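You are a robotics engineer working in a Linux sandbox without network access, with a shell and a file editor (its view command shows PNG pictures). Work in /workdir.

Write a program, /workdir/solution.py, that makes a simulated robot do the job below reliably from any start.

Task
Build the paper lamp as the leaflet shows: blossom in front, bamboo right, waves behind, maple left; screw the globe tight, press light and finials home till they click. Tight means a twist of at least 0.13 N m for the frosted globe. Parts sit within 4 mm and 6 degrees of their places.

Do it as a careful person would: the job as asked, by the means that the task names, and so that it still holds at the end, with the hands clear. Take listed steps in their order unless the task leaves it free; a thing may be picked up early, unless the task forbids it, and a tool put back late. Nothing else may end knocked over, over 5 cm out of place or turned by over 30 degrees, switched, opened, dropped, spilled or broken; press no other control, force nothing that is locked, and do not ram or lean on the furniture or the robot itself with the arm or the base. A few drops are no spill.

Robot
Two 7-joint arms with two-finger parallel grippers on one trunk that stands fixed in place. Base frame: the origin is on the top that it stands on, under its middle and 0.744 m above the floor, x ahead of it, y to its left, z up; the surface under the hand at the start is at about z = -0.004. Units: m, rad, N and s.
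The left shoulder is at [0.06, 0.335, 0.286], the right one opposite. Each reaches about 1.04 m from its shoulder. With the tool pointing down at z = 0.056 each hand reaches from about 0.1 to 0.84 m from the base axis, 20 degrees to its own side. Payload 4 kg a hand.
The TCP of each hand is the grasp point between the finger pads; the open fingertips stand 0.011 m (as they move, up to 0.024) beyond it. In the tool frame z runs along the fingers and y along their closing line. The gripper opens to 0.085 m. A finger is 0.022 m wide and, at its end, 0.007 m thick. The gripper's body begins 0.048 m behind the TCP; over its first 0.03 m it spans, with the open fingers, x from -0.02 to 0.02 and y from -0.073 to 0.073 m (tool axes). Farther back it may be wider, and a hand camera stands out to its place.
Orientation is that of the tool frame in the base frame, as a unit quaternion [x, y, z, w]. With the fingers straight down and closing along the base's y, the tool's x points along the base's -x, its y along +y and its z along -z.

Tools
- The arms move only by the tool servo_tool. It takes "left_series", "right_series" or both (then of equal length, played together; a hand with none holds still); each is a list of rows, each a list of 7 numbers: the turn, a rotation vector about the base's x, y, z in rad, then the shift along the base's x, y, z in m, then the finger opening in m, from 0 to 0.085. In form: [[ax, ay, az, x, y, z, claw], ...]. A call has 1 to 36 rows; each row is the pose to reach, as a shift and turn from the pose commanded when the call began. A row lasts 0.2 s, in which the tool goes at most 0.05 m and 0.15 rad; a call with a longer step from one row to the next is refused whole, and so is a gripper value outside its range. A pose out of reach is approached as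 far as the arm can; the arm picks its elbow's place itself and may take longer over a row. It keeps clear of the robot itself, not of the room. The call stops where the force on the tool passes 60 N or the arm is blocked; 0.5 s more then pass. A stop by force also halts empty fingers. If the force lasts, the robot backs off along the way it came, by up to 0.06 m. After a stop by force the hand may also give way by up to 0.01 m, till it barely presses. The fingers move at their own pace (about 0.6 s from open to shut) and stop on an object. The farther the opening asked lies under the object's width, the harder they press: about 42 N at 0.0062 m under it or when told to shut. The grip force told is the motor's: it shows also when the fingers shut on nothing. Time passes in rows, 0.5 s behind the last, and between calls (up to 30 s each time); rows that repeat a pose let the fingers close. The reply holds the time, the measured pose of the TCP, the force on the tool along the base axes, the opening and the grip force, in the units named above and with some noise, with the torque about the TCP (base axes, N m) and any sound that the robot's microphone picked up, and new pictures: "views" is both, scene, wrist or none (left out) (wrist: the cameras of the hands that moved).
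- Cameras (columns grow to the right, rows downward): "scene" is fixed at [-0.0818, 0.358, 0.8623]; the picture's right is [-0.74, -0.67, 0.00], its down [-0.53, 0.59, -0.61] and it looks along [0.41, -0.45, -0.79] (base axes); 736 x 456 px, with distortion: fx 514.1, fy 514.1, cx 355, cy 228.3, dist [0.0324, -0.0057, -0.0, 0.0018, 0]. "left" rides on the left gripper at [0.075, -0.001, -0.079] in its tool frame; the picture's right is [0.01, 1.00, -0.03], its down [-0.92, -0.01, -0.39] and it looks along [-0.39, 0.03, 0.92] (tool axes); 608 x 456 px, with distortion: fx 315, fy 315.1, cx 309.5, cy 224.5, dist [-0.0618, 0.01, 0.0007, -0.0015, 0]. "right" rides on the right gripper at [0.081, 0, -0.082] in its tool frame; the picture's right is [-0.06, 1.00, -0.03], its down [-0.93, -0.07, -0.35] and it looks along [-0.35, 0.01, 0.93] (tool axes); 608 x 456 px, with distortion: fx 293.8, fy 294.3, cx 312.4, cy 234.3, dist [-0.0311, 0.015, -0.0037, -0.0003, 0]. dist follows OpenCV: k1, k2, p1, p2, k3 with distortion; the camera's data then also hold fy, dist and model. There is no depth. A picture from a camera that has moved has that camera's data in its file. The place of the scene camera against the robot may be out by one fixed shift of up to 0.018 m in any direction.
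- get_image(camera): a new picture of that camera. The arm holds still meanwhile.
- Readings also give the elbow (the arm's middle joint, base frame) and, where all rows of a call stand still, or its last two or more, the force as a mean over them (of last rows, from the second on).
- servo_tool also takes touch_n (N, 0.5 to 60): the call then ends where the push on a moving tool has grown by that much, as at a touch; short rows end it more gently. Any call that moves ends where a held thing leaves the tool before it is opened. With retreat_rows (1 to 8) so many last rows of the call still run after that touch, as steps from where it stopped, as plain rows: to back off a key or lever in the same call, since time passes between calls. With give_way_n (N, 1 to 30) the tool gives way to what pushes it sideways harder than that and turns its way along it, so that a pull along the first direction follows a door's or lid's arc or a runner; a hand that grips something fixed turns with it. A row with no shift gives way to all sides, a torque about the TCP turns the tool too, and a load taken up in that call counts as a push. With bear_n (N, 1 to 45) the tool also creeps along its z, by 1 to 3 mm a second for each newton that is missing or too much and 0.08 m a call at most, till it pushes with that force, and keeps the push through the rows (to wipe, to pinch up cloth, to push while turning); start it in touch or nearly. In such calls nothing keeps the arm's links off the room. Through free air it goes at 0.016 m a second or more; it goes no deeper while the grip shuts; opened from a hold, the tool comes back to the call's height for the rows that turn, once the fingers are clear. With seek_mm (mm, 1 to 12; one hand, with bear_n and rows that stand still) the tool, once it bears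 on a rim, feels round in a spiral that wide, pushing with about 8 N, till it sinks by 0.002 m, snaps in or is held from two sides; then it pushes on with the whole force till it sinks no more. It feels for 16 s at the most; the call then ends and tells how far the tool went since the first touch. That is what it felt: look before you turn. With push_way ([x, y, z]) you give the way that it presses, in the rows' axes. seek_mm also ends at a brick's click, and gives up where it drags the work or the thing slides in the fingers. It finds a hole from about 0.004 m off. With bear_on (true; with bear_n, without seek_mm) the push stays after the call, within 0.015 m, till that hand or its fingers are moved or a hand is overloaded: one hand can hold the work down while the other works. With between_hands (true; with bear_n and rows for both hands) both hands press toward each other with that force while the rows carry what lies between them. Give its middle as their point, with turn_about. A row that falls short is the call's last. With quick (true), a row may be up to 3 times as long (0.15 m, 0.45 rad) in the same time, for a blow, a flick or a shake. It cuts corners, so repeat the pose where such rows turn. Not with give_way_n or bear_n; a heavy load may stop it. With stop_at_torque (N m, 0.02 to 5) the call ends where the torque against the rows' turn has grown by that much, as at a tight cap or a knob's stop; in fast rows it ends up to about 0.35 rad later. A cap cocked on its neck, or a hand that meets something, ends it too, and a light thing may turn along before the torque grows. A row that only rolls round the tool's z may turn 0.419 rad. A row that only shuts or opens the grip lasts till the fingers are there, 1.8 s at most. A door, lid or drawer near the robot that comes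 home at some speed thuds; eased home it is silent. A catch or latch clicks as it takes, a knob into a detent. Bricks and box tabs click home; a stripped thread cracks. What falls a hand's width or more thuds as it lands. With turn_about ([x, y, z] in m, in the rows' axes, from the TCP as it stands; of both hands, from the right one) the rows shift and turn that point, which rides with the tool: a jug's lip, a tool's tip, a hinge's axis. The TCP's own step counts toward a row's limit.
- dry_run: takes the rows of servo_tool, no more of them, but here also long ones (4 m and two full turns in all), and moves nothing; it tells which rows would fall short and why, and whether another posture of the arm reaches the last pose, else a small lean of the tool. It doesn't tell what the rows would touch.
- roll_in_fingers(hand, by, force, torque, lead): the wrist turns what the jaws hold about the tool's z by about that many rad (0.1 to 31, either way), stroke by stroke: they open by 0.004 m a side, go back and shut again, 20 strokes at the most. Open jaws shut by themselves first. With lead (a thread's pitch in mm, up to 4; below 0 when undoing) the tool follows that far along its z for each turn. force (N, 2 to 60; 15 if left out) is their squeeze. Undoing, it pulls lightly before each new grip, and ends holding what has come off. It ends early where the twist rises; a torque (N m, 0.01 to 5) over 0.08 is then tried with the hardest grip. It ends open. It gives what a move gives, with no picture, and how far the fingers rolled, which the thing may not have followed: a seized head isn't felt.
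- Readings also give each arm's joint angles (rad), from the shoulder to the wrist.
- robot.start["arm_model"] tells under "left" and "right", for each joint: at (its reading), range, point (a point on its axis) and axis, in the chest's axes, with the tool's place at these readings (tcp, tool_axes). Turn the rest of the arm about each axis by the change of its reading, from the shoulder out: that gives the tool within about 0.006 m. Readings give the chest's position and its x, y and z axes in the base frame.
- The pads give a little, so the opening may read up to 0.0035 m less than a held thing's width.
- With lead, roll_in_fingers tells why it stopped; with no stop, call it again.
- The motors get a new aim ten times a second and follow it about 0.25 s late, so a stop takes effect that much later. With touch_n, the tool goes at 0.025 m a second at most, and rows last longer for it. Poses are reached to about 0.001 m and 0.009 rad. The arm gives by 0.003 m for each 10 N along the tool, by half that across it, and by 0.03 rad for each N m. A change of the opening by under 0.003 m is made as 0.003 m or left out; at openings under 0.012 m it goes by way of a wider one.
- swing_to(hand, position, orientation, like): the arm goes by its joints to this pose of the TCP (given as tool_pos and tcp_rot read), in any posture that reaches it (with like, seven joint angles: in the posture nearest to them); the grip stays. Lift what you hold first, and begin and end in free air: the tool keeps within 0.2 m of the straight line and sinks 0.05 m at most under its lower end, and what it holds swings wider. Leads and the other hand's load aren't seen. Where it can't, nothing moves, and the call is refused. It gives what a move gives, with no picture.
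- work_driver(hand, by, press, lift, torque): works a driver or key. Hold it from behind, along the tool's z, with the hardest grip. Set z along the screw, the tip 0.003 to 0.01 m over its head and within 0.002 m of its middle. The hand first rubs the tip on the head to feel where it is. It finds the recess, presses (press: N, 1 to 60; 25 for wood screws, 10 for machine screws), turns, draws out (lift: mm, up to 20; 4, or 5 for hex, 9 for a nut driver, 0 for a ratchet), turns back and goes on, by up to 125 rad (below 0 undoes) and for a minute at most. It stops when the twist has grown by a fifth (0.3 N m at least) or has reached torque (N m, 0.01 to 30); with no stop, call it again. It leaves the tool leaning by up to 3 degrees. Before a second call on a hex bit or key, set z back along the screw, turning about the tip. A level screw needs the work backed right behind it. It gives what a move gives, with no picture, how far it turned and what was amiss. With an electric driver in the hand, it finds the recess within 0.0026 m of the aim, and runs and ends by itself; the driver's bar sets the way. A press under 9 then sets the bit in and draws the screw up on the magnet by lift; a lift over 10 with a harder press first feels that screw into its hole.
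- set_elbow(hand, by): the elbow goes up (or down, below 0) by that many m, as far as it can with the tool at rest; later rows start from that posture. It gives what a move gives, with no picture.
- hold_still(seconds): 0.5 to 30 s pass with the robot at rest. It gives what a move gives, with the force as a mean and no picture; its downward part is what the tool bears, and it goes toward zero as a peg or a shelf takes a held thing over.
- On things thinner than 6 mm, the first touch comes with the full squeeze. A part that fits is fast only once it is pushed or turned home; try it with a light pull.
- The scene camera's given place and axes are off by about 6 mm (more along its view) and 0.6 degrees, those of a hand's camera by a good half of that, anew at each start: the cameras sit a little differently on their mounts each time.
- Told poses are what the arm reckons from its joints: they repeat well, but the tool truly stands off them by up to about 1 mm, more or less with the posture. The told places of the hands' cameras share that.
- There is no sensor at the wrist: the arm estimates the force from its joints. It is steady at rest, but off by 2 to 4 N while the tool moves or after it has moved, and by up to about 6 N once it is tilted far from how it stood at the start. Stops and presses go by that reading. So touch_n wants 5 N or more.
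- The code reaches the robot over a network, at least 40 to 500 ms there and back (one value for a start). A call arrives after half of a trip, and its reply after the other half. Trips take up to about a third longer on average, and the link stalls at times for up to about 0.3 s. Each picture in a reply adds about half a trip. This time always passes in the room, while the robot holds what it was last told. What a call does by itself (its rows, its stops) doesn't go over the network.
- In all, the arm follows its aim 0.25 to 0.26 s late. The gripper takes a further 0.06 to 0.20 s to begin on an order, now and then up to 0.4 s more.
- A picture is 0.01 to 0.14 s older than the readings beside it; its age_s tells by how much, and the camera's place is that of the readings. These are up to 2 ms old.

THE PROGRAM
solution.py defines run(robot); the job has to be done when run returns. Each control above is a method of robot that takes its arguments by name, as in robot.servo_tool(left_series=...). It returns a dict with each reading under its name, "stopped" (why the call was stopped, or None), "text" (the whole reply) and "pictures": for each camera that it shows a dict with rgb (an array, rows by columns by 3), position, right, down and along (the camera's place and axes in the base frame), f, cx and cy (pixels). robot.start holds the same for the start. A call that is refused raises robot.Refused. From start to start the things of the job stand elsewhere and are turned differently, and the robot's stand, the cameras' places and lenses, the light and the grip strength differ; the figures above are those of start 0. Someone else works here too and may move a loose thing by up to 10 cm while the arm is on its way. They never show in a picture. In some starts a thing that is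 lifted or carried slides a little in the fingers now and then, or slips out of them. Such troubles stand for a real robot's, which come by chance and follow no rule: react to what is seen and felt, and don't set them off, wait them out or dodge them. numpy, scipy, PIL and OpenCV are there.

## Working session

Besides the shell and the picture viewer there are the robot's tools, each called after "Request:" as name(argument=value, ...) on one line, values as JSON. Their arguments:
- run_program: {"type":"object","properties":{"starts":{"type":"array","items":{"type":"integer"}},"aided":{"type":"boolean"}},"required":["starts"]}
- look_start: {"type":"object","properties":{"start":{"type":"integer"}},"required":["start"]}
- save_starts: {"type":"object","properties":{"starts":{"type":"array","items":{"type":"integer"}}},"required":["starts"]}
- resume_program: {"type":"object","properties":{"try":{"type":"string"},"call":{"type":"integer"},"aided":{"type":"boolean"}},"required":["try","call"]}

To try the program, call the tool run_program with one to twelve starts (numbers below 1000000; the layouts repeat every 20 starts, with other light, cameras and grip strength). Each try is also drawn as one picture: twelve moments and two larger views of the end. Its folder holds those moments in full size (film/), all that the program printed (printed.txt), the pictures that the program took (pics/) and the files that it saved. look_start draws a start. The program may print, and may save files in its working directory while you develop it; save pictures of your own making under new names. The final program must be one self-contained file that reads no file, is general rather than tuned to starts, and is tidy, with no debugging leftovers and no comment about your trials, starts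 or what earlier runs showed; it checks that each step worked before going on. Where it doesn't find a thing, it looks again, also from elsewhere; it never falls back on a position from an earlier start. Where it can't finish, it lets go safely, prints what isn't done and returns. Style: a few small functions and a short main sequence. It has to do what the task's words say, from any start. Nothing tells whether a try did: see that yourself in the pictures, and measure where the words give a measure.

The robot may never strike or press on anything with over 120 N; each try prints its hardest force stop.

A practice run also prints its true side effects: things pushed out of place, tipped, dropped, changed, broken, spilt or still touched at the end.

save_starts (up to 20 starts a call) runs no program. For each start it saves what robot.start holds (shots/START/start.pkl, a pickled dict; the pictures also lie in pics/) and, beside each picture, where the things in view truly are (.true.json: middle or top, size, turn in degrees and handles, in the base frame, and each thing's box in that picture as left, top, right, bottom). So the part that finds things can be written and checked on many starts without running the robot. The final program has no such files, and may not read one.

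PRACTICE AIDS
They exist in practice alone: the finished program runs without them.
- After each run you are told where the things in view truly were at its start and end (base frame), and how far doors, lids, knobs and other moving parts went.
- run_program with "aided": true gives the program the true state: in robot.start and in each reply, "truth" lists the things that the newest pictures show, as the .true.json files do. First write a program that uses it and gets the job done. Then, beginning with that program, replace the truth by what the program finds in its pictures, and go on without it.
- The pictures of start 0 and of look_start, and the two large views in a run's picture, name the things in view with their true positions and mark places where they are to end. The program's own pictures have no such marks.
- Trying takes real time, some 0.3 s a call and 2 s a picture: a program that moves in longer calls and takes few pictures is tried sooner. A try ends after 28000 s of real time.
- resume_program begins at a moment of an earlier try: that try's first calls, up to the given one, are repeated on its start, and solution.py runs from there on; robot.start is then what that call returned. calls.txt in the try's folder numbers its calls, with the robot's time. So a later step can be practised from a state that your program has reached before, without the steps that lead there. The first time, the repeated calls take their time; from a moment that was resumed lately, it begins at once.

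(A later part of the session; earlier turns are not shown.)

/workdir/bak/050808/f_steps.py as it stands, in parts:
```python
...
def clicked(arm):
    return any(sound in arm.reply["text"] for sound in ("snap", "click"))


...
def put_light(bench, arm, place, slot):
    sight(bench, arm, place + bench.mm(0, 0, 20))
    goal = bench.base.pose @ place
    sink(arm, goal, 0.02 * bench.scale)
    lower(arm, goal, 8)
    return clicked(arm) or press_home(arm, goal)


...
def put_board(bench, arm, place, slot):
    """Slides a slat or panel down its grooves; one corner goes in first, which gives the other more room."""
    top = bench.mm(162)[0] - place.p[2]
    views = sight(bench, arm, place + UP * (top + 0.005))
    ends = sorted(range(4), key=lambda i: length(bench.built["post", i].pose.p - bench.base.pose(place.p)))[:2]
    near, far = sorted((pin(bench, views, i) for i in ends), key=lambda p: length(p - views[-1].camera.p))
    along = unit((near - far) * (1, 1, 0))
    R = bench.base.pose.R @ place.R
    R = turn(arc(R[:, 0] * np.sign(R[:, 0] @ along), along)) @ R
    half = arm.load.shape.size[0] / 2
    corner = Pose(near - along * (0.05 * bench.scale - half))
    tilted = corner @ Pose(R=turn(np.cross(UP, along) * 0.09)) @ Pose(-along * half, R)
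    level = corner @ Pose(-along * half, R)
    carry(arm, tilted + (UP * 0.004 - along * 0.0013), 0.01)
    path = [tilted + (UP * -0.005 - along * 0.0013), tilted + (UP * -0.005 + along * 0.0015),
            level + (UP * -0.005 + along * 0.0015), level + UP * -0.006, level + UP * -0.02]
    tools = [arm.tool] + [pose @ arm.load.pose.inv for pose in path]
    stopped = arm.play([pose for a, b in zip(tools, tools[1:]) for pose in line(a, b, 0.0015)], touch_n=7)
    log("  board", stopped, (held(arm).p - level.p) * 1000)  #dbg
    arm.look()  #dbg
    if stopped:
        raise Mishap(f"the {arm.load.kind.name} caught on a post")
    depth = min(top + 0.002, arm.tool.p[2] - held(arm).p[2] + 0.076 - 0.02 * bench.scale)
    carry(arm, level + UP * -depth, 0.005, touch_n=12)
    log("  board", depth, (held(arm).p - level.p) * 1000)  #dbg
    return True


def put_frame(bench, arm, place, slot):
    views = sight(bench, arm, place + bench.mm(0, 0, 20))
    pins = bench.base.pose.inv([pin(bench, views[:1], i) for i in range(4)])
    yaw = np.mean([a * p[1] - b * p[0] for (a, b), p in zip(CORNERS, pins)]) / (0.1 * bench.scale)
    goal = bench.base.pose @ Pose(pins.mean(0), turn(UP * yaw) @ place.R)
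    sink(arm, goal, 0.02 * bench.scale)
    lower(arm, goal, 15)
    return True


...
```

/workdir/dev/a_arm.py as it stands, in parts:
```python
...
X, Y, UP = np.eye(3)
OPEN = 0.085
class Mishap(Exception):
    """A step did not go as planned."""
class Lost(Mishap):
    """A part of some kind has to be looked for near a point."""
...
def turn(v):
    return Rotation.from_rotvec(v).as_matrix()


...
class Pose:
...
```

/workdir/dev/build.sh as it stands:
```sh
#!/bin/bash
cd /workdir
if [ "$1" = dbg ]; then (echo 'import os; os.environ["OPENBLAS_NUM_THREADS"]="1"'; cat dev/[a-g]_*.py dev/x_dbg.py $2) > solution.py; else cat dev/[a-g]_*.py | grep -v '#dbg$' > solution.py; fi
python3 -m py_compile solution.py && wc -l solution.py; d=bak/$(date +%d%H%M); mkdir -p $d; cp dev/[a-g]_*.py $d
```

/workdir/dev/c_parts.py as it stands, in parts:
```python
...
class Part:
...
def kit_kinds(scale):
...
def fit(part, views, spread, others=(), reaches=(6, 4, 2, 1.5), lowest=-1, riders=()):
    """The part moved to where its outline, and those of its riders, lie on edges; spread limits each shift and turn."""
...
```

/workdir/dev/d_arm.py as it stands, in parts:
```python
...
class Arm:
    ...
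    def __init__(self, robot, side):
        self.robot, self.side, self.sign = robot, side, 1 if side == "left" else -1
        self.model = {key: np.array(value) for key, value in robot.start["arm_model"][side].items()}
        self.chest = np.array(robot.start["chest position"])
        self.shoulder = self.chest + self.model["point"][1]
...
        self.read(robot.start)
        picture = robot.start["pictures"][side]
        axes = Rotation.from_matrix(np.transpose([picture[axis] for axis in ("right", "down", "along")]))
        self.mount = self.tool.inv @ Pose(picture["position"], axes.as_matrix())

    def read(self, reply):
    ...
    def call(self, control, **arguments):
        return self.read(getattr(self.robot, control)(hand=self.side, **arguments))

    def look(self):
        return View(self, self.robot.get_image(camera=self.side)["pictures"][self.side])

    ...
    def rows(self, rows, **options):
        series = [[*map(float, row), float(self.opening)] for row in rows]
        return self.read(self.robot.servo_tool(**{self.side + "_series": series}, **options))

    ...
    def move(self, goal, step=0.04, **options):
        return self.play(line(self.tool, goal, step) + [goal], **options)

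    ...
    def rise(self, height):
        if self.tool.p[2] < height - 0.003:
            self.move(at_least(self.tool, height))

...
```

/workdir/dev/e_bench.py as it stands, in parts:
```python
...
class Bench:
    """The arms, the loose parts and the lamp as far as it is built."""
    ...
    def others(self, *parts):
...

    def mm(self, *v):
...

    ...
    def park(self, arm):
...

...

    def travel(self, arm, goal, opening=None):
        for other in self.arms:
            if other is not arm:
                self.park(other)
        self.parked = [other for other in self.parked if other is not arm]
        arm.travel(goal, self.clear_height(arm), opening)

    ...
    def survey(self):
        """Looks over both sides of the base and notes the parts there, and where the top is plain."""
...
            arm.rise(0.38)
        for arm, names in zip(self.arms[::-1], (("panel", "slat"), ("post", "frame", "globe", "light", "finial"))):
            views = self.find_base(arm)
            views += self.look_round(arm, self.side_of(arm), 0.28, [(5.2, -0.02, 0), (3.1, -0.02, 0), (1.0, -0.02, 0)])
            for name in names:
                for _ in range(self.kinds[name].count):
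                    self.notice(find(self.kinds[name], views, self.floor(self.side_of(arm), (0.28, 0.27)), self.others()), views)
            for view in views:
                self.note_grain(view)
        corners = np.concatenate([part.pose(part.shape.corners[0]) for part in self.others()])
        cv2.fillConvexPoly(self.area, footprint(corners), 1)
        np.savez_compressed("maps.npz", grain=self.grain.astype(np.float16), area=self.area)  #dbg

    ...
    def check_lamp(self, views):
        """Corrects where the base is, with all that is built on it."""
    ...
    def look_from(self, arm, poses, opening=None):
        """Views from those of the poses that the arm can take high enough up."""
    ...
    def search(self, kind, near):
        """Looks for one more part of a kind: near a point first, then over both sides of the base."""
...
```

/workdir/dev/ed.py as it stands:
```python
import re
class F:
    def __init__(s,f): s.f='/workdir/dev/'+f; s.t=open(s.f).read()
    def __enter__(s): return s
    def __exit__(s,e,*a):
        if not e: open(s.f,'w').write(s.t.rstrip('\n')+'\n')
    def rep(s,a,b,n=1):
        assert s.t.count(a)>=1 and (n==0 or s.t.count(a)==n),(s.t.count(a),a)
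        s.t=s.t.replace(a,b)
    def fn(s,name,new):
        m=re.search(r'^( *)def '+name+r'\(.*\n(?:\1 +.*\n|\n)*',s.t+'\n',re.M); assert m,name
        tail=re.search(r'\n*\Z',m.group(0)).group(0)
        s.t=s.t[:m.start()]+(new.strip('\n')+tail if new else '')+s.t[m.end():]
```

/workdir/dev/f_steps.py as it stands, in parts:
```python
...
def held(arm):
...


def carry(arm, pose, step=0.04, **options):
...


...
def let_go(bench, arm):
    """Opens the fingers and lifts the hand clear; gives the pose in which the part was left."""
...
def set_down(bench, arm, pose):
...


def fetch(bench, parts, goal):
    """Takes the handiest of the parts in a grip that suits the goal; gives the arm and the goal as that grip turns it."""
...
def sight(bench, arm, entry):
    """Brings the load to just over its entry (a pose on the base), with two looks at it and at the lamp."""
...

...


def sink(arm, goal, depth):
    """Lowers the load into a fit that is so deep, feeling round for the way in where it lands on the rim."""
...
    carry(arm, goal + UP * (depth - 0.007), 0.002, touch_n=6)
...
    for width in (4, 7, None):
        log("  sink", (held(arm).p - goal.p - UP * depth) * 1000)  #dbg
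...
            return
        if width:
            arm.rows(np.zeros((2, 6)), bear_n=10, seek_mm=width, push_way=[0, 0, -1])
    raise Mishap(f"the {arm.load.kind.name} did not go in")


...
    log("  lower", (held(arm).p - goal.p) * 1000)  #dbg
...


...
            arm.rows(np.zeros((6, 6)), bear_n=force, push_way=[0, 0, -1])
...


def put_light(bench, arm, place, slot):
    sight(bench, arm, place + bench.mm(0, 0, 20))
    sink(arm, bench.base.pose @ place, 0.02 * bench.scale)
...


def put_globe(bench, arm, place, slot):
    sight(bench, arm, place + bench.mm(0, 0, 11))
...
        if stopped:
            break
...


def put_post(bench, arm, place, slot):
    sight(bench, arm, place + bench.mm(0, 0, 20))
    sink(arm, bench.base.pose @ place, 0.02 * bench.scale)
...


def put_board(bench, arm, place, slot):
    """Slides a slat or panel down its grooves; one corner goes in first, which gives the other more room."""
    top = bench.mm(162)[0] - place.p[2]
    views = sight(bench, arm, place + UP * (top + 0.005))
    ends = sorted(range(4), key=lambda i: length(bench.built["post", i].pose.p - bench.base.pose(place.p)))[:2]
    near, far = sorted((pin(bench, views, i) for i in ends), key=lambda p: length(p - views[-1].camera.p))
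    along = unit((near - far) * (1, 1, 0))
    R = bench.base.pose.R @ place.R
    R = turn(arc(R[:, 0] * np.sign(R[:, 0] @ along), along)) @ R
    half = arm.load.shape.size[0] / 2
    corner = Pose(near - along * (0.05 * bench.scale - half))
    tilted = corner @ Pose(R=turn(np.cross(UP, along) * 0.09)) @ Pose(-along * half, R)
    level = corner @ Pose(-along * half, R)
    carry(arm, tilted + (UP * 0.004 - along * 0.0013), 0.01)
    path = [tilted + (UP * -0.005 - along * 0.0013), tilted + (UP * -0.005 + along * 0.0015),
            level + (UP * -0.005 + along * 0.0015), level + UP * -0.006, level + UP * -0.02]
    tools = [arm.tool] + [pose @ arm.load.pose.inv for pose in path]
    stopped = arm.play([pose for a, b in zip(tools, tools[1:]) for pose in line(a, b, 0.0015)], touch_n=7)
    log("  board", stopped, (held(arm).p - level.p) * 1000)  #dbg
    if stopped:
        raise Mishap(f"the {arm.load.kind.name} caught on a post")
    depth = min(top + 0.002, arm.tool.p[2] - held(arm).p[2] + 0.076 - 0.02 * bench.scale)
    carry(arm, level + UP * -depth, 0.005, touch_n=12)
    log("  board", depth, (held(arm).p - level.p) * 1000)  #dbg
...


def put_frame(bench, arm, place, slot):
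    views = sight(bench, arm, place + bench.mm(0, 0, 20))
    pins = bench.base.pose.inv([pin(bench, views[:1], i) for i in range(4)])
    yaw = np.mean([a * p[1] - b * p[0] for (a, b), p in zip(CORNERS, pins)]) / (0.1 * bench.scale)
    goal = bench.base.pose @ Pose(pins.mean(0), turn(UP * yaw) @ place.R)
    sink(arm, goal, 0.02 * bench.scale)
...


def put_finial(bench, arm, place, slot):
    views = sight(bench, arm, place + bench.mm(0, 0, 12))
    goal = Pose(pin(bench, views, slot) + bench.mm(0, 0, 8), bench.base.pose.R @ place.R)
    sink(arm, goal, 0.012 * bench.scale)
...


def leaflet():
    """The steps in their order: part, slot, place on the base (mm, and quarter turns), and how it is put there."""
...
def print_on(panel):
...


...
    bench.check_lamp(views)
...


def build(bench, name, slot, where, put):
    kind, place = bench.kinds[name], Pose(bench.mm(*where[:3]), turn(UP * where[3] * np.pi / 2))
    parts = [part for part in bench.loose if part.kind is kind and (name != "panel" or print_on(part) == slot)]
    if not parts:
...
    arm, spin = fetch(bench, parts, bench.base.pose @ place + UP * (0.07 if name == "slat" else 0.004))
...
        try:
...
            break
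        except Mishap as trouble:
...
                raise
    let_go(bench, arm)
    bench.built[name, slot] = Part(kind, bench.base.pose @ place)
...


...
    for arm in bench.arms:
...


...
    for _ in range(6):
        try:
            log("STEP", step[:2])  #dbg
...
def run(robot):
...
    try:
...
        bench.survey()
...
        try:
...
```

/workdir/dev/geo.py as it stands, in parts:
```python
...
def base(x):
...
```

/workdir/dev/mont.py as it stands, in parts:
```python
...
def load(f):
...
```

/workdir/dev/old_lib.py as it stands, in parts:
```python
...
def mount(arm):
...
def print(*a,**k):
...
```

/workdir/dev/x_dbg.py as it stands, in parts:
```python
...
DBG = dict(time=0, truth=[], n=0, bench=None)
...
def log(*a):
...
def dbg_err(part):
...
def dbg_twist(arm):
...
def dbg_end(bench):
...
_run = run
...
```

```bash
cd /workdir/dev && python3 - <<'E'
from ed import F
with F('f_steps.py') as f:
    f.fn('sink','''
def short_of(arm, goal):
    return held(arm).p[2] - goal.p[2]


def sink(arm, goal, depth):
    """Lowers the load into a fit that is so deep, feeling round for the way in where it lands on the rim."""
    carry(arm, goal + UP * (depth + 0.008), 0.01)
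    carry(arm, goal + UP * (depth - 0.007), 0.002, touch_n=6)
    rim = max(depth, short_of(arm, goal))
    for width in (4, 7, None):
        log("  sink", (held(arm).p - goal.p - UP * depth) * 1000)  #dbg
        if short_of(arm, goal) < rim - 0.0035:
            return
        if width:
            arm.rows(np.zeros((2, 6)), bear_n=10, seek_mm=width, push_way=[0, 0, -1])
    raise Mishap(f"the {arm.load.kind.name} did not go in")
''')
    f.fn('lower','''
def lower(arm, goal, leeway):
    """Straight down till the load bears, which it should within a leeway of the goal."""
    arm.move(arm.tool + UP * (-short_of(arm, goal) - 0.008), 0.004, touch_n=10)
    log("  lower", (held(arm).p - goal.p) * 1000)  #dbg
    if not -0.005 < short_of(arm, goal) < leeway:
        raise Mishap(f"the {arm.load.kind.name} did not bear where it should")
''')
    f.fn('clicked','')
    f.fn('press_home','''
def press_home(arm):
    """Presses down till it clicks."""
    for force in (25, 35, 45, 45):
        if not arm.clicked:
            arm.rows(np.zeros((6, 6)), bear_n=force, push_way=[0, 0, -1])
            log("  press", force, arm.tool.p * 1000, arm.force)  #dbg
    if not arm.clicked:
        raise Mishap(f"the {arm.load.kind.name} did not click home")
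''')
    f.fn('put_light','''
def put_light(bench, arm, place, slot):
    sight(bench, arm, place + bench.mm(0, 0, 20))
    sink(arm, bench.base.pose @ place, 0.02 * bench.scale)
    lower(arm, bench.base.pose @ place, 0.012)
    press_home(arm)
''')
    f.fn('put_globe','''
def put_globe(bench, arm, place, slot):
    sight(bench, arm, place + bench.mm(0, 0, 11))
    sink(arm, bench.base.pose @ place, 0.0115 * bench.scale)
    for by in (16, 5, 3):
        stopped = arm.call("roll_in_fingers", by=by, lead=1.5, torque=0.18)
        if stopped:
            break
    log("  globe", (held(arm).p - (bench.base.pose @ place).p) * 1000, dbg_twist(arm), dbg_twist(arm))  #dbg
''')
    f.fn('put_post','''
def put_post(bench, arm, place, slot):
    sight(bench, arm, place + bench.mm(0, 0, 20))
    sink(arm, bench.base.pose @ place, 0.02 * bench.scale)
    lower(arm, bench.base.pose @ place, 0.004)
''')
    f.rep('''    log("  board", depth, (held(arm).p - level.p) * 1000)  #dbg
    return True
''','''    log("  board", depth, (held(arm).p - level.p) * 1000)  #dbg
    if arm.load.kind.name == "panel":
        lower(arm, bench.base.pose @ place, 0.004)
''')
    f.rep('''    arm.look()  #dbg
''','')
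    f.rep('''    lower(arm, goal, 15)
    return True
''','''    lower(arm, goal, 0.004)
''')
    f.rep('''    return clicked(arm) or press_home(arm, goal)
''','''    lower(arm, goal, 0.009)
    press_home(arm)
    log("  finial", (held(arm).p - goal.p) * 1000)  #dbg
''')
    f.fn('build','''
def inspect(bench, arm, part):
    """Whether a look from aside shows the part in its place."""
    inward = (bench.base.pose.p - part.pose.p) @ arm.tool.R[:, 1]
    views = [arm.look()] + bench.look_from(arm, [arm.tool @ Pose(Y * np.copysign(0.08, inward))])
    bench.check_lamp(views)
    dbg_built(bench, views, part)  #dbg


def build(bench, name, slot, where, put):
    kind, place = bench.kinds[name], Pose(bench.mm(*where[:3]), turn(UP * where[3] * np.pi / 2))
    parts = [part for part in bench.loose if part.kind is kind and (name != "panel" or print_on(part) == slot)]
    if not parts:
        raise Lost(f"the {name} was not found", kind, bench.base.pose.p)
    arm, spin = fetch(bench, parts, bench.base.pose @ place + UP * (0.07 if name == "slat" else 0.004))
    for tries_left in (3, 2, 1, 0):
        try:
            put(bench, arm, place @ Pose(R=spin.R), slot)
            break
        except Mishap as trouble:
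            log("RETRY", trouble)  #dbg
            if not (arm.load and tries_left):
                raise
    let_go(bench, arm)
    bench.built[name, slot] = Part(kind, bench.base.pose @ place)
    inspect(bench, arm, bench.built[name, slot])


def put_back(bench):
    for arm in bench.arms:
        if arm.load:
            set_down(bench, arm, arm.source.pose)


def do_step(bench, step):
    """Does a step of the leaflet, beginning anew after each mishap."""
    trouble = None
    for _ in range(6):
        try:
            log("STEP", step[:2])  #dbg
            put_back(bench)
            if isinstance(trouble, Lost):
                bench.search(trouble.kind, trouble.point)
            return build(bench, *step)
        except Mishap as mishap:
            log("MISHAP", mishap)  #dbg
            dbg_slip(bench, mishap)  #dbg
            trouble = mishap
    raise trouble
''')
    f.fn('run','''
def run(robot):
    bench, steps = Bench(robot), list(leaflet())
    try:
        dbg_survey(bench, steps) or \\
        bench.survey()
        while steps:
            dbg_state(bench, steps)  #dbg
            do_step(bench, steps[0])
            steps.pop(0)
    except (Mishap, robot.Refused) as trouble:
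        print(f"Stopped: {trouble}. Not done:", ", ".join(f"{name} ({slot})" for name, slot, *_ in steps))
    for finish in (put_back, Bench.clear_hands):
        try:
            finish(bench)
        except (Mishap, robot.Refused) as trouble:
            print(f"While clearing up: {trouble}.")
'''.replace('''        dbg_survey(bench, steps) or \\
        bench.survey()
''','''        dbg_resume(bench, steps)  #dbg
        bench.survey()
'''))
with F('e_bench.py') as f:
    f.rep('''        for arm, names in zip(self.arms[::-1]''','''        for arm in self.arms:
            arm.rise(0.38)
        for arm, names in zip(self.arms[::-1]''')
    f.rep('''    def travel(self, arm''','''    def clear_hands(self):
        for arm in self.arms:
            self.park(arm)

    def travel(self, arm''')
with F('d_arm.py') as f:
    f.rep("self.opening, self.load, self.wood, self.clicked = OPEN, None, None, False","self.opening, self.load, self.source, self.wood, self.clicked = OPEN, None, None, None, False")
E
cat >> x_dbg.py <<'E'
def dbg_built(bench, views, part):
    o = bench.others(part)
    s = [fit(Part(part.kind, part.pose + UP * z), views, (0.0005, 0.0005, 0.0005, 0.002, 0.002, 0.002), o, (3, 2)) for z in (0, 0.004, 0.008, 0.02)]
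    log("BUILT", part.kind.name, np.array([x.score for x in s]), (s[0].middle - part.middle) * 1000, dbg_err(part), "cpu", time.process_time())
class Quit(Mishap): pass
def dbg_slip(bench, m):
    if "slipped" in str(m): dbg_end(bench)
class Counting:
    def __init__(s, r): s.r = r
    def __getattr__(s, k):
        if k not in ("start", "Refused"): DBG["calls"] = DBG.get("calls", 0) + 1
        return getattr(s.r, k)
def dbg_state(bench, steps):
    P = lambda p: (p.kind.name, p.pose.p, p.pose.R, p.score, getattr(p, "ink", None))
    log("STATE", len(steps), "call", DBG["calls"])
    pickle.dump(dict(steps=len(steps), scale=bench.scale, base=P(bench.base), loose=[P(p) for p in bench.loose], built={k: P(p) for k, p in bench.built.items()}, calls=DBG["calls"], n=DBG["n"],
                     arms=[(a.mount.p, a.mount.R, a.wood, a.opening, a in bench.parked) for a in bench.arms]), open(f"state{len(steps)}.pkl", "wb"))
RESUME = None
def dbg_resume(bench, steps):
    if not RESUME: return
    import base64, io
    d = pickle.loads(base64.b64decode(RESUME[0])); m = np.load(io.BytesIO(base64.b64decode(RESUME[1]))); open("maps.npz", "wb").write(base64.b64decode(RESUME[1]))
    bench.scale = d["scale"]; bench.kinds = K = kit_kinds(bench.scale); bench.grain = m["grain"].astype(np.float32); bench.area = m["area"]; DBG["calls"] = d["calls"]; DBG["n"] = d["n"]
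    def mk(p):
        q = Part(K[p[0]], Pose(p[1], p[2]), p[3]); q.ink = p[4]; return q
    bench.base = mk(d["base"]); bench.loose = [mk(p) for p in d["loose"]]; bench.built = {k: mk(p) for k, p in d["built"].items()}
    for a, (p, R, wood, opening, parked) in zip(bench.arms, d["arms"]):
        a.mount, a.wood, a.opening = Pose(p, R), wood, opening
        if parked: bench.parked.append(a)
    del steps[:len(steps) - d["steps"]]; bench.survey = lambda: None
_run = run
def run(robot): _run(Counting(robot))
E
cat > res.sh <<'E'
#!/bin/bash
# res.sh run/start stepsleft [extra.py] : debug build that resumes from that state; prints the call number
d=/workdir/runs/${1/\//_start}
python3 - <<P > /tmp/res.py
import base64,pickle,sys
print("RESUME =",[base64.b64encode(open("$d/"+f,"rb").read()) for f in ("state$2.pkl","maps.npz")])
print("call",pickle.load(open("$d/state$2.pkl","rb"))["calls"],file=sys.stderr)
P
[ -n "$3" ] && cat $3 >> /tmp/res.py
/workdir/dev/build.sh dbg /tmp/res.py
E
chmod +x res.sh; ./build.sh dbg
```

```text
1411 solution.py
```

Request:
run_program(starts=[2,3,4,5,7,8,9,10,11,104], aided=true)

```text
start 2: the program ran to its end; ended at 878 s after 364 calls; force stops 0; side effects: none; picture: runs/018_start2/film.png
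truly, at the start (base frame, m): lamp base middle [0.259, -0.101, 0.009], turned -83.0 degrees; grooved post middle [0.408, 0.069, 0.083], turned 88.0 degrees; grooved post middle [0.407, 0.017, 0.083], turned 88.0 degrees; grooved post middle [0.337, 0.071, 0.083], turned 88.0 degrees; grooved post middle [0.335, 0.019, 0.083], turned 88.0 degrees; lacquered slat middle [0.277, -0.381, 0.016], turned 96.0 degrees; blossom panel middle [0.379, -0.376, 0.049], turned -82.0 degrees; lacquered slat middle [0.228, -0.268, 0.016], turned 97.0 degrees; bamboo panel middle [0.363, -0.259, 0.049], turned -82.0 degrees; lacquered slat middle [0.313, -0.385, 0.016], turned 98.0 degrees; wave panel middle [0.46, -0.365, 0.049], turned -82.0 degrees; lacquered slat middle [0.269, -0.273, 0.016], turned 116.0 degrees; maple panel middle [0.442, -0.249, 0.049], turned 98.0 degrees; top frame middle [0.374, 0.165, 0.023], turned -90.0 degrees; battery light middle [0.263, 0.062, 0.018], turned 100.0 degrees; frosted globe middle [0.258, 0.171, 0.017], turned -131.0 degrees
truly, at the end (base frame, m): lamp base middle [0.259, -0.101, 0.009], turned -83.0 degrees; grooved post middle [0.405, 0.046, 0.083], turned 80.0 degrees; grooved post middle [0.398, 0.006, 0.083], turned 80.0 degrees; grooved post middle [0.312, -0.142, 0.087], turned 8.0 degrees; grooved post middle [0.3, -0.048, 0.087], turned -83.0 degrees; lacquered slat middle [0.277, -0.381, 0.016], turned 96.0 degrees; blossom panel middle [0.379, -0.376, 0.049], turned -82.0 degrees; lacquered slat middle [0.228, -0.268, 0.016], turned 97.0 degrees; bamboo panel middle [0.363, -0.259, 0.049], turned -82.0 degrees; lacquered slat middle [0.313, -0.385, 0.016], turned 98.0 degrees; wave panel middle [0.46, -0.365, 0.049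], turned -82.0 degrees; lacquered slat middle [0.269, -0.273, 0.016], turned 116.0 degrees; maple panel middle [0.442, -0.249, 0.049], turned 98.0 degrees; top frame middle [0.387, 0.157, 0.023], turned -98.0 degrees; battery light middle [0.259, -0.101, 0.032], turned 13.0 degrees; frosted globe middle [0.259, -0.101, 0.074], turned -169.0 degrees
Stopped: the fingers met something beside the post. Not done: post (2), post (3), slat (blossom), slat (bamboo), slat (waves), slat (maple), panel (blossom), panel (bamboo), panel (waves), panel (maple), frame (0), finial (0), finial (1), finial (2), finial (3)

start 3: the program ran to its end; ended at 1356 s after 648 calls; force stops 0; side effects: none; picture: runs/018_start3/film.png
truly, at the start (base frame, m): lamp base middle [0.331, -0.07, 0.016], turned -89.0 degrees; grooved post middle [0.512, 0.11, 0.097], turned 87.0 degrees; grooved post middle [0.509, 0.052, 0.097], turned 87.0 degrees; grooved post middle [0.432, 0.114, 0.097], turned 87.0 degrees; grooved post middle [0.43, 0.056, 0.097], turned 87.0 degrees; lacquered slat middle [0.243, -0.379, 0.023], turned 89.0 degrees; blossom panel middle [0.392, -0.379, 0.059], turned -93.0 degrees; lacquered slat middle [0.267, -0.242, 0.023], turned 87.0 degrees; bamboo panel middle [0.399, -0.248, 0.059], turned -93.0 degrees; lacquered slat middle [0.307, -0.389, 0.023], turned 87.0 degrees; wave panel middle [0.482, -0.384, 0.059], turned -93.0 degrees; lacquered slat middle [0.312, -0.246, 0.023], turned 89.0 degrees; maple panel middle [0.488, -0.253, 0.059], turned -93.0 degrees; top frame middle [0.478, 0.223, 0.03], turned 87.0 degrees; battery light middle [0.369, 0.245, 0.025], turned -60.0 degrees; frosted globe middle [0.353, 0.14, 0.024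], turned 77.0 degrees
truly, at the end (base frame, m): lamp base middle [0.331, -0.07, 0.016], turned -89.0 degrees; grooved post middle [0.28, -0.124, 0.101], turned 1.0 degrees; grooved post middle [0.277, -0.017, 0.101], turned -179.0 degrees; grooved post middle [0.386, -0.122, 0.101], turned 1.0 degrees; grooved post middle [0.383, -0.016, 0.101], turned 1.0 degrees; lacquered slat middle [0.331, -0.017, 0.048], turned -179.0 degrees; blossom panel middle [0.278, -0.072, 0.119], turned 91.0 degrees; bamboo panel middle [0.333, -0.123, 0.119], turned -179.0 degrees; lacquered slat middle [0.333, -0.123, 0.048], turned 1.0 degrees; lacquered slat middle [0.279, -0.071, 0.048], turned 91.0 degrees; maple panel middle [0.331, -0.016, 0.119], turned -179.0 degrees; top frame middle [0.331, -0.07, 0.198], turned 91.0 degrees; brass finial middle [0.391, 0.068, 0.018], turned 133.0 degrees; brass finial middle [0.286, 0.203, 0.018], turned -82.0 degrees; brass finial middle [0.386, -0.122, 0.194], turned 58.0 degrees
Stopped: the fingers met something beside the finial. Not done: finial (1), finial (2), finial (3)

start 4: the program ran to its end; ended at 765 s after 283 calls; force stops 0; side effects: none; picture: runs/018_start4/film.png
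truly, at the start (base frame, m): lamp base middle [0.227, -0.058, 0.012], turned 4.0 degrees; grooved post middle [0.411, 0.139, 0.092], turned 95.0 degrees; grooved post middle [0.415, 0.082, 0.092], turned 95.0 degrees; grooved post middle [0.333, 0.132, 0.092], turned 95.0 degrees; grooved post middle [0.338, 0.075, 0.092], turned 95.0 degrees; lacquered slat middle [0.208, -0.35, 0.019], turned 94.0 degrees; blossom panel middle [0.337, -0.34, 0.055], turned -86.0 degrees; lacquered slat middle [0.198, -0.222, 0.019], turned 94.0 degrees; bamboo panel middle [0.329, -0.212, 0.055], turned 94.0 degrees; lacquered slat middle [0.243, -0.338, 0.019], turned 93.0 degrees; wave panel middle [0.425, -0.333, 0.055], turned -86.0 degrees; lacquered slat middle [0.255, -0.217, 0.019], turned 94.0 degrees; maple panel middle [0.416, -0.205, 0.055], turned -86.0 degrees; top frame middle [0.361, 0.239, 0.026], turned 95.0 degrees; battery light middle [0.261, 0.246, 0.032], turned -72.0 degrees; frosted globe middle [0.257, 0.098, 0.02], turned -134.0 degrees
truly, at the end (base frame, m): lamp base middle [0.226, -0.058, 0.012], turned 4.0 degrees; grooved post middle [0.411, 0.139, 0.092], turned 95.0 degrees; grooved post middle [0.415, 0.082, 0.092], turned 95.0 degrees; grooved post middle [0.333, 0.133, 0.092], turned 94.0 degrees; grooved post middle [0.338, 0.075, 0.092], turned 95.0 degrees; lacquered slat middle [0.208, -0.35, 0.019], turned 94.0 degrees; blossom panel middle [0.337, -0.34, 0.055], turned -86.0 degrees; lacquered slat middle [0.198, -0.222, 0.019], turned 94.0 degrees; bamboo panel middle [0.329, -0.212, 0.055], turned 94.0 degrees; lacquered slat middle [0.243, -0.338, 0.019], turned 93.0 degrees; wave panel middle [0.425, -0.333, 0.055], turned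 -86.0 degrees; lacquered slat middle [0.255, -0.217, 0.019], turned 94.0 degrees; maple panel middle [0.416, -0.205, 0.055], turned -86.0 degrees; top frame middle [0.362, 0.239, 0.026], turned 95.0 degrees; battery light middle [0.226, -0.058, 0.036], turned 114.0 degrees; frosted globe middle [0.226, -0.058, 0.082], turned 1.0 degrees
Stopped: the fingers missed the post. Not done: post (0), post (1), post (2), post (3), slat (blossom), slat (bamboo), slat (waves), slat (maple), panel (blossom), panel (bamboo), panel (waves), panel (maple), frame (0), finial (0), finial (1), finial (2), finial (3)

start 5: the program ran to its end; ended at 773 s after 332 calls; force stops 0; side effects: andon left tipped; andon left was pushed out of place; picture: runs/018_start5/film.png
truly, at the start (base frame, m): lamp base middle [0.344, -0.097, 0.01], turned -88.0 degrees; grooved post middle [0.44, 0.127, 0.087], turned 100.0 degrees; grooved post middle [0.421, 0.071, 0.087], turned 85.0 degrees; grooved post middle [0.367, 0.114, 0.087], turned 100.0 degrees; grooved post middle [0.376, 0.06, 0.087], turned -169.0 degrees; lacquered slat middle [0.335, -0.405, 0.017], turned 105.0 degrees; blossom panel middle [0.455, -0.372, 0.052], turned -75.0 degrees; lacquered slat middle [0.302, -0.286, 0.017], turned 105.0 degrees; bamboo panel middle [0.535, -0.35, 0.052], turned 105.0 degrees; lacquered slat middle [0.369, -0.397, 0.017], turned 98.0 degrees; wave panel middle [0.421, -0.253, 0.052], turned 105.0 degrees; lacquered slat middle [0.333, -0.271, 0.017], turned 100.0 degrees; maple panel middle [0.503, -0.231, 0.052], turned 105.0 degrees; top frame middle [0.385, 0.218, 0.024], turned -170.0 degrees; battery light middle [0.279, 0.218, 0.03], turned -43.0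 degrees; frosted globe middle [0.319, 0.077, 0.018], turned 44.0 degrees
truly, at the end (base frame, m): lamp base middle [0.344, -0.097, 0.01], turned -88.0 degrees; grooved post middle [0.294, 0.001, 0.136], turned -97.0 degrees; grooved post middle [0.35, 0.062, 0.004], turned 164.0 degrees; grooved post middle [0.308, 0.092, 0.016], turned 164.0 degrees; lacquered slat middle [0.335, -0.405, 0.017], turned 105.0 degrees; blossom panel middle [0.455, -0.372, 0.052], turned -75.0 degrees; lacquered slat middle [0.302, -0.286, 0.017], turned 105.0 degrees; bamboo panel middle [0.535, -0.35, 0.052], turned 105.0 degrees; lacquered slat middle [0.369, -0.397, 0.017], turned 98.0 degrees; wave panel middle [0.421, -0.253, 0.052], turned 105.0 degrees; lacquered slat middle [0.333, -0.271, 0.017], turned 100.0 degrees; top frame middle [0.351, -0.11, 0.177], turned -6.0 degrees; brass finial middle [0.472, 0.004, 0.006], turned 102.0 degrees; brass finial middle [0.522, -0.001, 0.006], turned 14.0 degrees; brass finial middle [0.52, 0.102, 0.005], turned -143.0 degrees; brass finial middle [0.173, -0.032, 0.006], turned -116.0 degrees
Stopped: the post was not found. Not done: post (1), post (2), post (3), slat (blossom), slat (bamboo), slat (waves), slat (maple), panel (blossom), panel (bamboo), panel (waves), panel (maple), frame (0), finial (0), finial (1), finial (2), finial (3)

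start 7: the program ran to its end; ended at 1054 s after 475 calls; force stops 0; side effects: none; picture: runs/018_start7/film.png
truly, at the start (base frame, m): lamp base middle [0.237, -0.143, 0.009], turned -76.0 degrees; grooved post middle [0.374, 0.107, 0.081], turned 108.0 degrees; grooved post middle [0.392, 0.058, 0.081], turned 110.0 degrees; grooved post middle [0.308, 0.083, 0.081], turned 110.0 degrees; grooved post middle [0.326, 0.035, 0.081], turned 110.0 degrees; lacquered slat middle [0.341, -0.39, 0.016], turned 115.0 degrees; blossom panel middle [0.441, -0.359, 0.048], turned -66.0 degrees; lacquered slat middle [0.298, -0.276, 0.016], turned 127.0 degrees; bamboo panel middle [0.393, -0.254, 0.048], turned -66.0 degrees; lacquered slat middle [0.381, -0.386, 0.016], turned -66.0 degrees; wave panel middle [0.513, -0.326, 0.048], turned -66.0 degrees; lacquered slat middle [0.336, -0.262, 0.016], turned 116.0 degrees; maple panel middle [0.466, -0.221, 0.048], turned -66.0 degrees; top frame middle [0.308, 0.182, 0.022], turned 110.0 degrees; battery light middle [0.197, 0.176, 0.018], turned 14.0 degrees; frosted globe middle [0.233, 0.131, 0.025], turned 162.0 degrees
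truly, at the end (base frame, m): lamp base middle [0.237, -0.143, 0.009], turned -84.0 degrees; grooved post middle [0.278, -0.091, 0.085], turned 6.0 degrees; grooved post middle [0.195, -0.194, 0.085], turned -174.0 degrees; grooved post middle [0.335, 0.179, 0.02], turned -104.0 degrees; grooved post middle [0.288, -0.185, 0.085], turned 6.0 degrees; lacquered slat middle [0.341, -0.39, 0.016], turned 115.0 degrees; blossom panel middle [0.441, -0.359, 0.048], turned -66.0 degrees; lacquered slat middle [0.298, -0.276, 0.016], turned 127.0 degrees; bamboo panel middle [0.393, -0.254, 0.048], turned -66.0 degrees; lacquered slat middle [0.381, -0.386, 0.016], turned -66.0 degrees; wave panel middle [0.513, -0.326, 0.048], turned -66.0 degrees; lacquered slat middle [0.336, -0.262, 0.016], turned 116.0 degrees; maple panel middle [0.466, -0.221, 0.048], turned -66.0 degrees; top frame middle [0.37, 0.181, 0.022], turned 72.0 degrees; battery light middle [0.237, -0.143, 0.031], turned 0.0 degrees; frosted globe middle [0.237, -0.142, 0.072], turned -168.0 degrees
Stopped: the post was not found. Not done: post (3), slat (blossom), slat (bamboo), slat (waves), slat (maple), panel (blossom), panel (bamboo), panel (waves), panel (maple), frame (0), finial (0), finial (1), finial (2), finial (3)

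start 8: the program ran to its end; ended at 809 s after 343 calls; force stops 1, the hardest at 118 N; side effects: andon left tipped; andon left was pushed out of place; picture: runs/018_start8/film.png
truly, at the start (base frame, m): lamp base middle [0.326, -0.196, 0.006], turned -163.0 degrees; grooved post middle [0.491, -0.008, 0.078], turned 95.0 degrees; grooved post middle [0.496, -0.059, 0.078], turned 95.0 degrees; grooved post middle [0.421, -0.015, 0.078], turned 95.0 degrees; grooved post middle [0.426, -0.066, 0.078], turned 95.0 degrees; lacquered slat middle [0.238, -0.536, 0.013], turned 94.0 degrees; blossom panel middle [0.355, -0.527, 0.045], turned -86.0 degrees; lacquered slat middle [0.229, -0.42, 0.013], turned -86.0 degrees; bamboo panel middle [0.346, -0.411, 0.045], turned -86.0 degrees; lacquered slat middle [0.272, -0.524, 0.013], turned 90.0 degrees; wave panel middle [0.434, -0.521, 0.045], turned -86.0 degrees; lacquered slat middle [0.281, -0.416, 0.013], turned -86.0 degrees; maple panel middle [0.424, -0.406, 0.045], turned 94.0 degrees; top frame middle [0.446, 0.082, 0.019], turned 95.0 degrees; battery light middle [0.33, 0.113, 0.025], turned 157.0 degrees; frosted globe middle [0.379, -0.058, 0.014], turned 113.0 degrees
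truly, at the end (base frame, m): lamp base middle [0.326, -0.195, 0.006], turned -163.0 degrees; grooved post middle [0.529, -0.056, 0.001], turned -7.0 degrees; grooved post middle [0.509, -0.078, 0.012], turned -176.0 degrees; grooved post middle [0.384, -0.226, 0.082], turned 107.0 degrees; lacquered slat middle [0.238, -0.536, 0.013], turned 94.0 degrees; blossom panel middle [0.355, -0.527, 0.045], turned -86.0 degrees; lacquered slat middle [0.229, -0.42, 0.013], turned -86.0 degrees; bamboo panel middle [0.346, -0.411, 0.045], turned -86.0 degrees; lacquered slat middle [0.272, -0.524, 0.013], turned 90.0 degrees; wave panel middle [0.434, -0.521, 0.045], turned -86.0 degrees; lacquered slat middle [0.281, -0.416, 0.013], turned -86.0 degrees; maple panel middle [0.424, -0.406, 0.045], turned 94.0 degrees; top frame middle [0.436, 0.011, 0.049], turned -117.0 degrees; brass finial middle [0.287, 0.106, 0.001], turned -71.0 degrees; brass finial middle [0.156, 0.06, 0.003], turned -160.0 degrees; brass finial middle [0.315, 0.124, 0.002], turned 4.0 degrees
Stopped: the post was not found. Not done: post (2), post (3), slat (blossom), slat (bamboo), slat (waves), slat (maple), panel (blossom), panel (bamboo), panel (waves), panel (maple), frame (0), finial (0), finial (1), finial (2), finial (3)

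start 9: the program ran to its end; ended at 1250 s after 494 calls; force stops 0; side effects: andon left tipped; andon left was pushed out of place; andon post0 was dropped, not set down; picture: runs/018_start9/film.png
truly, at the start (base frame, m): lamp base middle [0.256, -0.104, 0.005], turned -89.0 degrees; grooved post middle [0.447, 0.053, 0.077], turned 78.0 degrees; grooved post middle [0.437, 0.003, 0.077], turned 78.0 degrees; grooved post middle [0.378, 0.068, 0.077], turned 78.0 degrees; grooved post middle [0.368, 0.017, 0.077], turned 78.0 degrees; lacquered slat middle [0.177, -0.39, 0.011], turned 83.0 degrees; blossom panel middle [0.28, -0.406, 0.044], turned -98.0 degrees; lacquered slat middle [0.18, -0.274, 0.011], turned 82.0 degrees; bamboo panel middle [0.297, -0.29, 0.044], turned -98.0 degrees; lacquered slat middle [0.226, -0.402, 0.011], turned 83.0 degrees; wave panel middle [0.358, -0.417, 0.044], turned 82.0 degrees; lacquered slat middle [0.232, -0.281, 0.011], turned 82.0 degrees; maple panel middle [0.375, -0.301, 0.044], turned 82.0 degrees; top frame middle [0.423, 0.148, 0.018], turned 74.0 degrees; battery light middle [0.334, 0.171, 0.023], turned -126.0 degrees; frosted globe middle [0.289, 0.151, 0.012], turned 113.0 degrees
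truly, at the end (base frame, m): lamp base middle [0.257, -0.105, 0.005], turned -90.0 degrees; grooved post middle [0.449, 0.002, -0.001], turned 14.0 degrees; grooved post middle [-0.017, -0.119, -0.001], turned 93.0 degrees; grooved post middle [0.306, -0.15, 0.081], turned 180.0 degrees; grooved post middle [0.304, -0.058, 0.081], turned 90.0 degrees; lacquered slat middle [0.231, -0.397, 0.006], turned 38.0 degrees; blossom panel middle [0.282, -0.407, 0.043], turned -98.0 degrees; lacquered slat middle [0.133, -0.265, -0.002], turned 90.0 degrees; bamboo panel middle [0.298, -0.29, 0.044], turned -98.0 degrees; lacquered slat middle [0.253, -0.408, -0.002], turned 82.0 degrees; wave panel middle [0.36, -0.417, 0.044], turned 82.0 degrees; maple panel middle [0.376, -0.302, 0.044], turned 82.0 degrees; top frame middle [0.196, -0.208, 0.094], turned 167.0 degrees; battery light middle [0.256, -0.105, 0.027], turned 128.0 degrees; frosted globe middle [0.256, -0.105, 0.068], turned 103.0 degrees; brass finial middle [0.11, -0.357, 0.0], turned -117.0 degrees
Stopped: the post was not found. Not done: post (2), post (3), slat (blossom), slat (bamboo), slat (waves), slat (maple), panel (blossom), panel (bamboo), panel (waves), panel (maple), frame (0), finial (0), finial (1), finial (2), finial (3)

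start 10: the program ran to its end; ended at 1375 s after 712 calls; force stops 0; side effects: none; picture: runs/018_start10/film.png
truly, at the start (base frame, m): lamp base middle [0.295, -0.068, 0.015], turned -73.0 degrees; grooved post middle [0.412, 0.155, 0.098], turned 105.0 degrees; grooved post middle [0.428, 0.097, 0.098], turned 105.0 degrees; grooved post middle [0.334, 0.134, 0.098], turned 105.0 degrees; grooved post middle [0.349, 0.076, 0.098], turned 105.0 degrees; lacquered slat middle [0.325, -0.386, 0.023], turned 107.0 degrees; blossom panel middle [0.454, -0.347, 0.06], turned -73.0 degrees; lacquered slat middle [0.286, -0.258, 0.023], turned 107.0 degrees; bamboo panel middle [0.414, -0.219, 0.06], turned 107.0 degrees; lacquered slat middle [0.381, -0.369, 0.023], turned -73.0 degrees; wave panel middle [0.542, -0.32, 0.06], turned -73.0 degrees; lacquered slat middle [0.343, -0.241, 0.023], turned 107.0 degrees; maple panel middle [0.503, -0.192, 0.06], turned -73.0 degrees; top frame middle [0.344, 0.248, 0.03], turned 105.0 degrees; battery light middle [0.216, 0.244, 0.025], turned 137.0 degrees; frosted globe middle [0.26, 0.171, 0.034], turned -77.0 degrees
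truly, at the end (base frame, m): lamp base middle [0.295, -0.068, 0.015], turned -73.0 degrees; grooved post middle [0.26, -0.136, 0.103], turned 18.0 degrees; grooved post middle [0.227, -0.033, 0.103], turned 17.0 degrees; grooved post middle [0.363, -0.103, 0.103], turned 17.0 degrees; grooved post middle [0.331, -0.001, 0.103], turned 107.0 degrees; lacquered slat middle [0.243, -0.084, 0.049], turned 108.0 degrees; blossom panel middle [0.243, -0.084, 0.121], turned -73.0 degrees; bamboo panel middle [0.312, -0.12, 0.121], turned 17.0 degrees; lacquered slat middle [0.347, -0.052, 0.049], turned -73.0 degrees; wave panel middle [0.347, -0.052, 0.121], turned -73.0 degrees; lacquered slat middle [0.279, -0.017, 0.049], turned 17.0 degrees; maple panel middle [0.279, -0.016, 0.121], turned 17.0 degrees; top frame middle [0.295, -0.068, 0.201], turned -72.0 degrees; brass finial middle [0.26, -0.136, 0.197], turned -171.0 degrees; brass finial middle [0.363, -0.103, 0.197], turned 153.0 degrees; brass finial middle [0.227, -0.033, 0.197], turned 23.0 degrees

start 11: the program ran to its end; ended at 1500 s after 574 calls; force stops 0; side effects: none; picture: runs/018_start11/film.png
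truly, at the start (base frame, m): lamp base middle [0.258, -0.203, 0.011], turned -98.0 degrees; grooved post middle [0.444, 0.007, 0.084], turned 93.0 degrees; grooved post middle [0.447, -0.045, 0.084], turned 93.0 degrees; grooved post middle [0.349, -0.014, 0.084], turned 103.0 degrees; grooved post middle [0.376, -0.049, 0.084], turned 93.0 degrees; lacquered slat middle [0.24, -0.53, 0.018], turned 93.0 degrees; blossom panel middle [0.373, -0.522, 0.05], turned -89.0 degrees; lacquered slat middle [0.236, -0.423, 0.018], turned 88.0 degrees; bamboo panel middle [0.369, -0.404, 0.05], turned 91.0 degrees; lacquered slat middle [0.285, -0.536, 0.018], turned 78.0 degrees; wave panel middle [0.454, -0.52, 0.05], turned -89.0 degrees; lacquered slat middle [0.304, -0.406, 0.018], turned 91.0 degrees; maple panel middle [0.451, -0.402, 0.05], turned -89.0 degrees; top frame middle [0.402, 0.1, 0.024], turned 93.0 degrees; battery light middle [0.301, 0.112, 0.03], turned -88.0 degrees; frosted globe middle [0.298, 0.026, 0.018], turned -73.0 degrees
truly, at the end (base frame, m): lamp base middle [0.262, -0.209, 0.011], turned -102.0 degrees; grooved post middle [0.383, -0.043, 0.011], turned -169.0 degrees; grooved post middle [0.206, -0.246, 0.088], turned -12.0 degrees; grooved post middle [-0.017, -0.16, 0.005], turned 6.0 degrees; grooved post middle [0.299, -0.265, 0.088], turned -12.0 degrees; lacquered slat middle [0.24, -0.53, 0.018], turned 93.0 degrees; blossom panel middle [0.373, -0.522, 0.05], turned -89.0 degrees; lacquered slat middle [0.236, -0.423, 0.018], turned 88.0 degrees; bamboo panel middle [0.369, -0.404, 0.05], turned 91.0 degrees; lacquered slat middle [0.285, -0.536, 0.018], turned 78.0 degrees; wave panel middle [0.454, -0.52, 0.05],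 turned -89.0 degrees; lacquered slat middle [0.304, -0.406, 0.018], turned 91.0 degrees; maple panel middle [0.451, -0.402, 0.05], turned -89.0 degrees; top frame middle [0.306, 0.025, 0.024], turned 101.0 degrees; battery light middle [0.263, -0.208, 0.033], turned 4.0 degrees; frosted globe middle [0.263, -0.208, 0.075], turned 122.0 degrees
Stopped: the post was not found. Not done: post (3), slat (blossom), slat (bamboo), slat (waves), slat (maple), panel (blossom), panel (bamboo), panel (waves), panel (maple), frame (0), finial (0), finial (1), finial (2), finial (3)

start 104: the program ran to its end; ended at 715 s after 355 calls; force stops 13, the hardest at 80 N; side effects: andon left tipped; andon left was pushed out of place; picture: runs/018_start104/film.png
truly, at the start (base frame, m): lamp base middle [0.227, -0.058, 0.012], turned 4.0 degrees; grooved post middle [0.411, 0.139, 0.092], turned 95.0 degrees; grooved post middle [0.415, 0.082, 0.092], turned 95.0 degrees; grooved post middle [0.333, 0.132, 0.092], turned 95.0 degrees; grooved post middle [0.338, 0.075, 0.092], turned 95.0 degrees; lacquered slat middle [0.208, -0.35, 0.019], turned 94.0 degrees; blossom panel middle [0.337, -0.34, 0.055], turned -86.0 degrees; lacquered slat middle [0.198, -0.222, 0.019], turned 94.0 degrees; bamboo panel middle [0.329, -0.212, 0.055], turned 94.0 degrees; lacquered slat middle [0.243, -0.338, 0.019], turned 93.0 degrees; wave panel middle [0.425, -0.333, 0.055], turned -86.0 degrees; lacquered slat middle [0.255, -0.217, 0.019], turned 94.0 degrees; maple panel middle [0.416, -0.205, 0.055], turned -86.0 degrees; top frame middle [0.361, 0.239, 0.026], turned 95.0 degrees; battery light middle [0.261, 0.246, 0.032], turned -72.0 degrees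; frosted globe middle [0.257, 0.098, 0.02], turned -134.0 degrees
truly, at the end (base frame, m): lamp base middle [0.226, -0.058, 0.012], turned 4.0 degrees; grooved post middle [0.412, 0.127, 0.085], turned 87.0 degrees; grooved post middle [0.067, -0.13, 0.072], turned 3.0 degrees; grooved post middle [0.284, -0.106, 0.096], turned 4.0 degrees; grooved post middle [0.278, -0.003, 0.096], turned 4.0 degrees; lacquered slat middle [0.208, -0.35, 0.019], turned 94.0 degrees; blossom panel middle [0.337, -0.34, 0.055], turned -86.0 degrees; lacquered slat middle [0.198, -0.222, 0.019], turned 94.0 degrees; bamboo panel middle [0.329, -0.212, 0.055], turned 94.0 degrees; lacquered slat middle [0.243, -0.338, 0.019], turned 93.0 degrees; wave panel middle [0.425, -0.333, 0.055], turned -86.0 degrees; lacquered slat middle [0.255, -0.217, 0.019], turned 94.0 degrees; maple panel middle [0.416, -0.205, 0.055], turned -86.0 degrees; top frame middle [0.212, -0.088, 0.146], turned 3.0 degrees; battery light middle [0.227, -0.058, 0.036], turned 157.0 degrees; frosted globe middle [0.227, -0.058, 0.081], turned 19.0 degrees
Stopped: the post was not where it had been. Not done: post (2), post (3), slat (blossom), slat (bamboo), slat (waves), slat (maple), panel (blossom), panel (bamboo), panel (waves), panel (maple), frame (0), finial (0), finial (1), finial (2), finial (3)
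```

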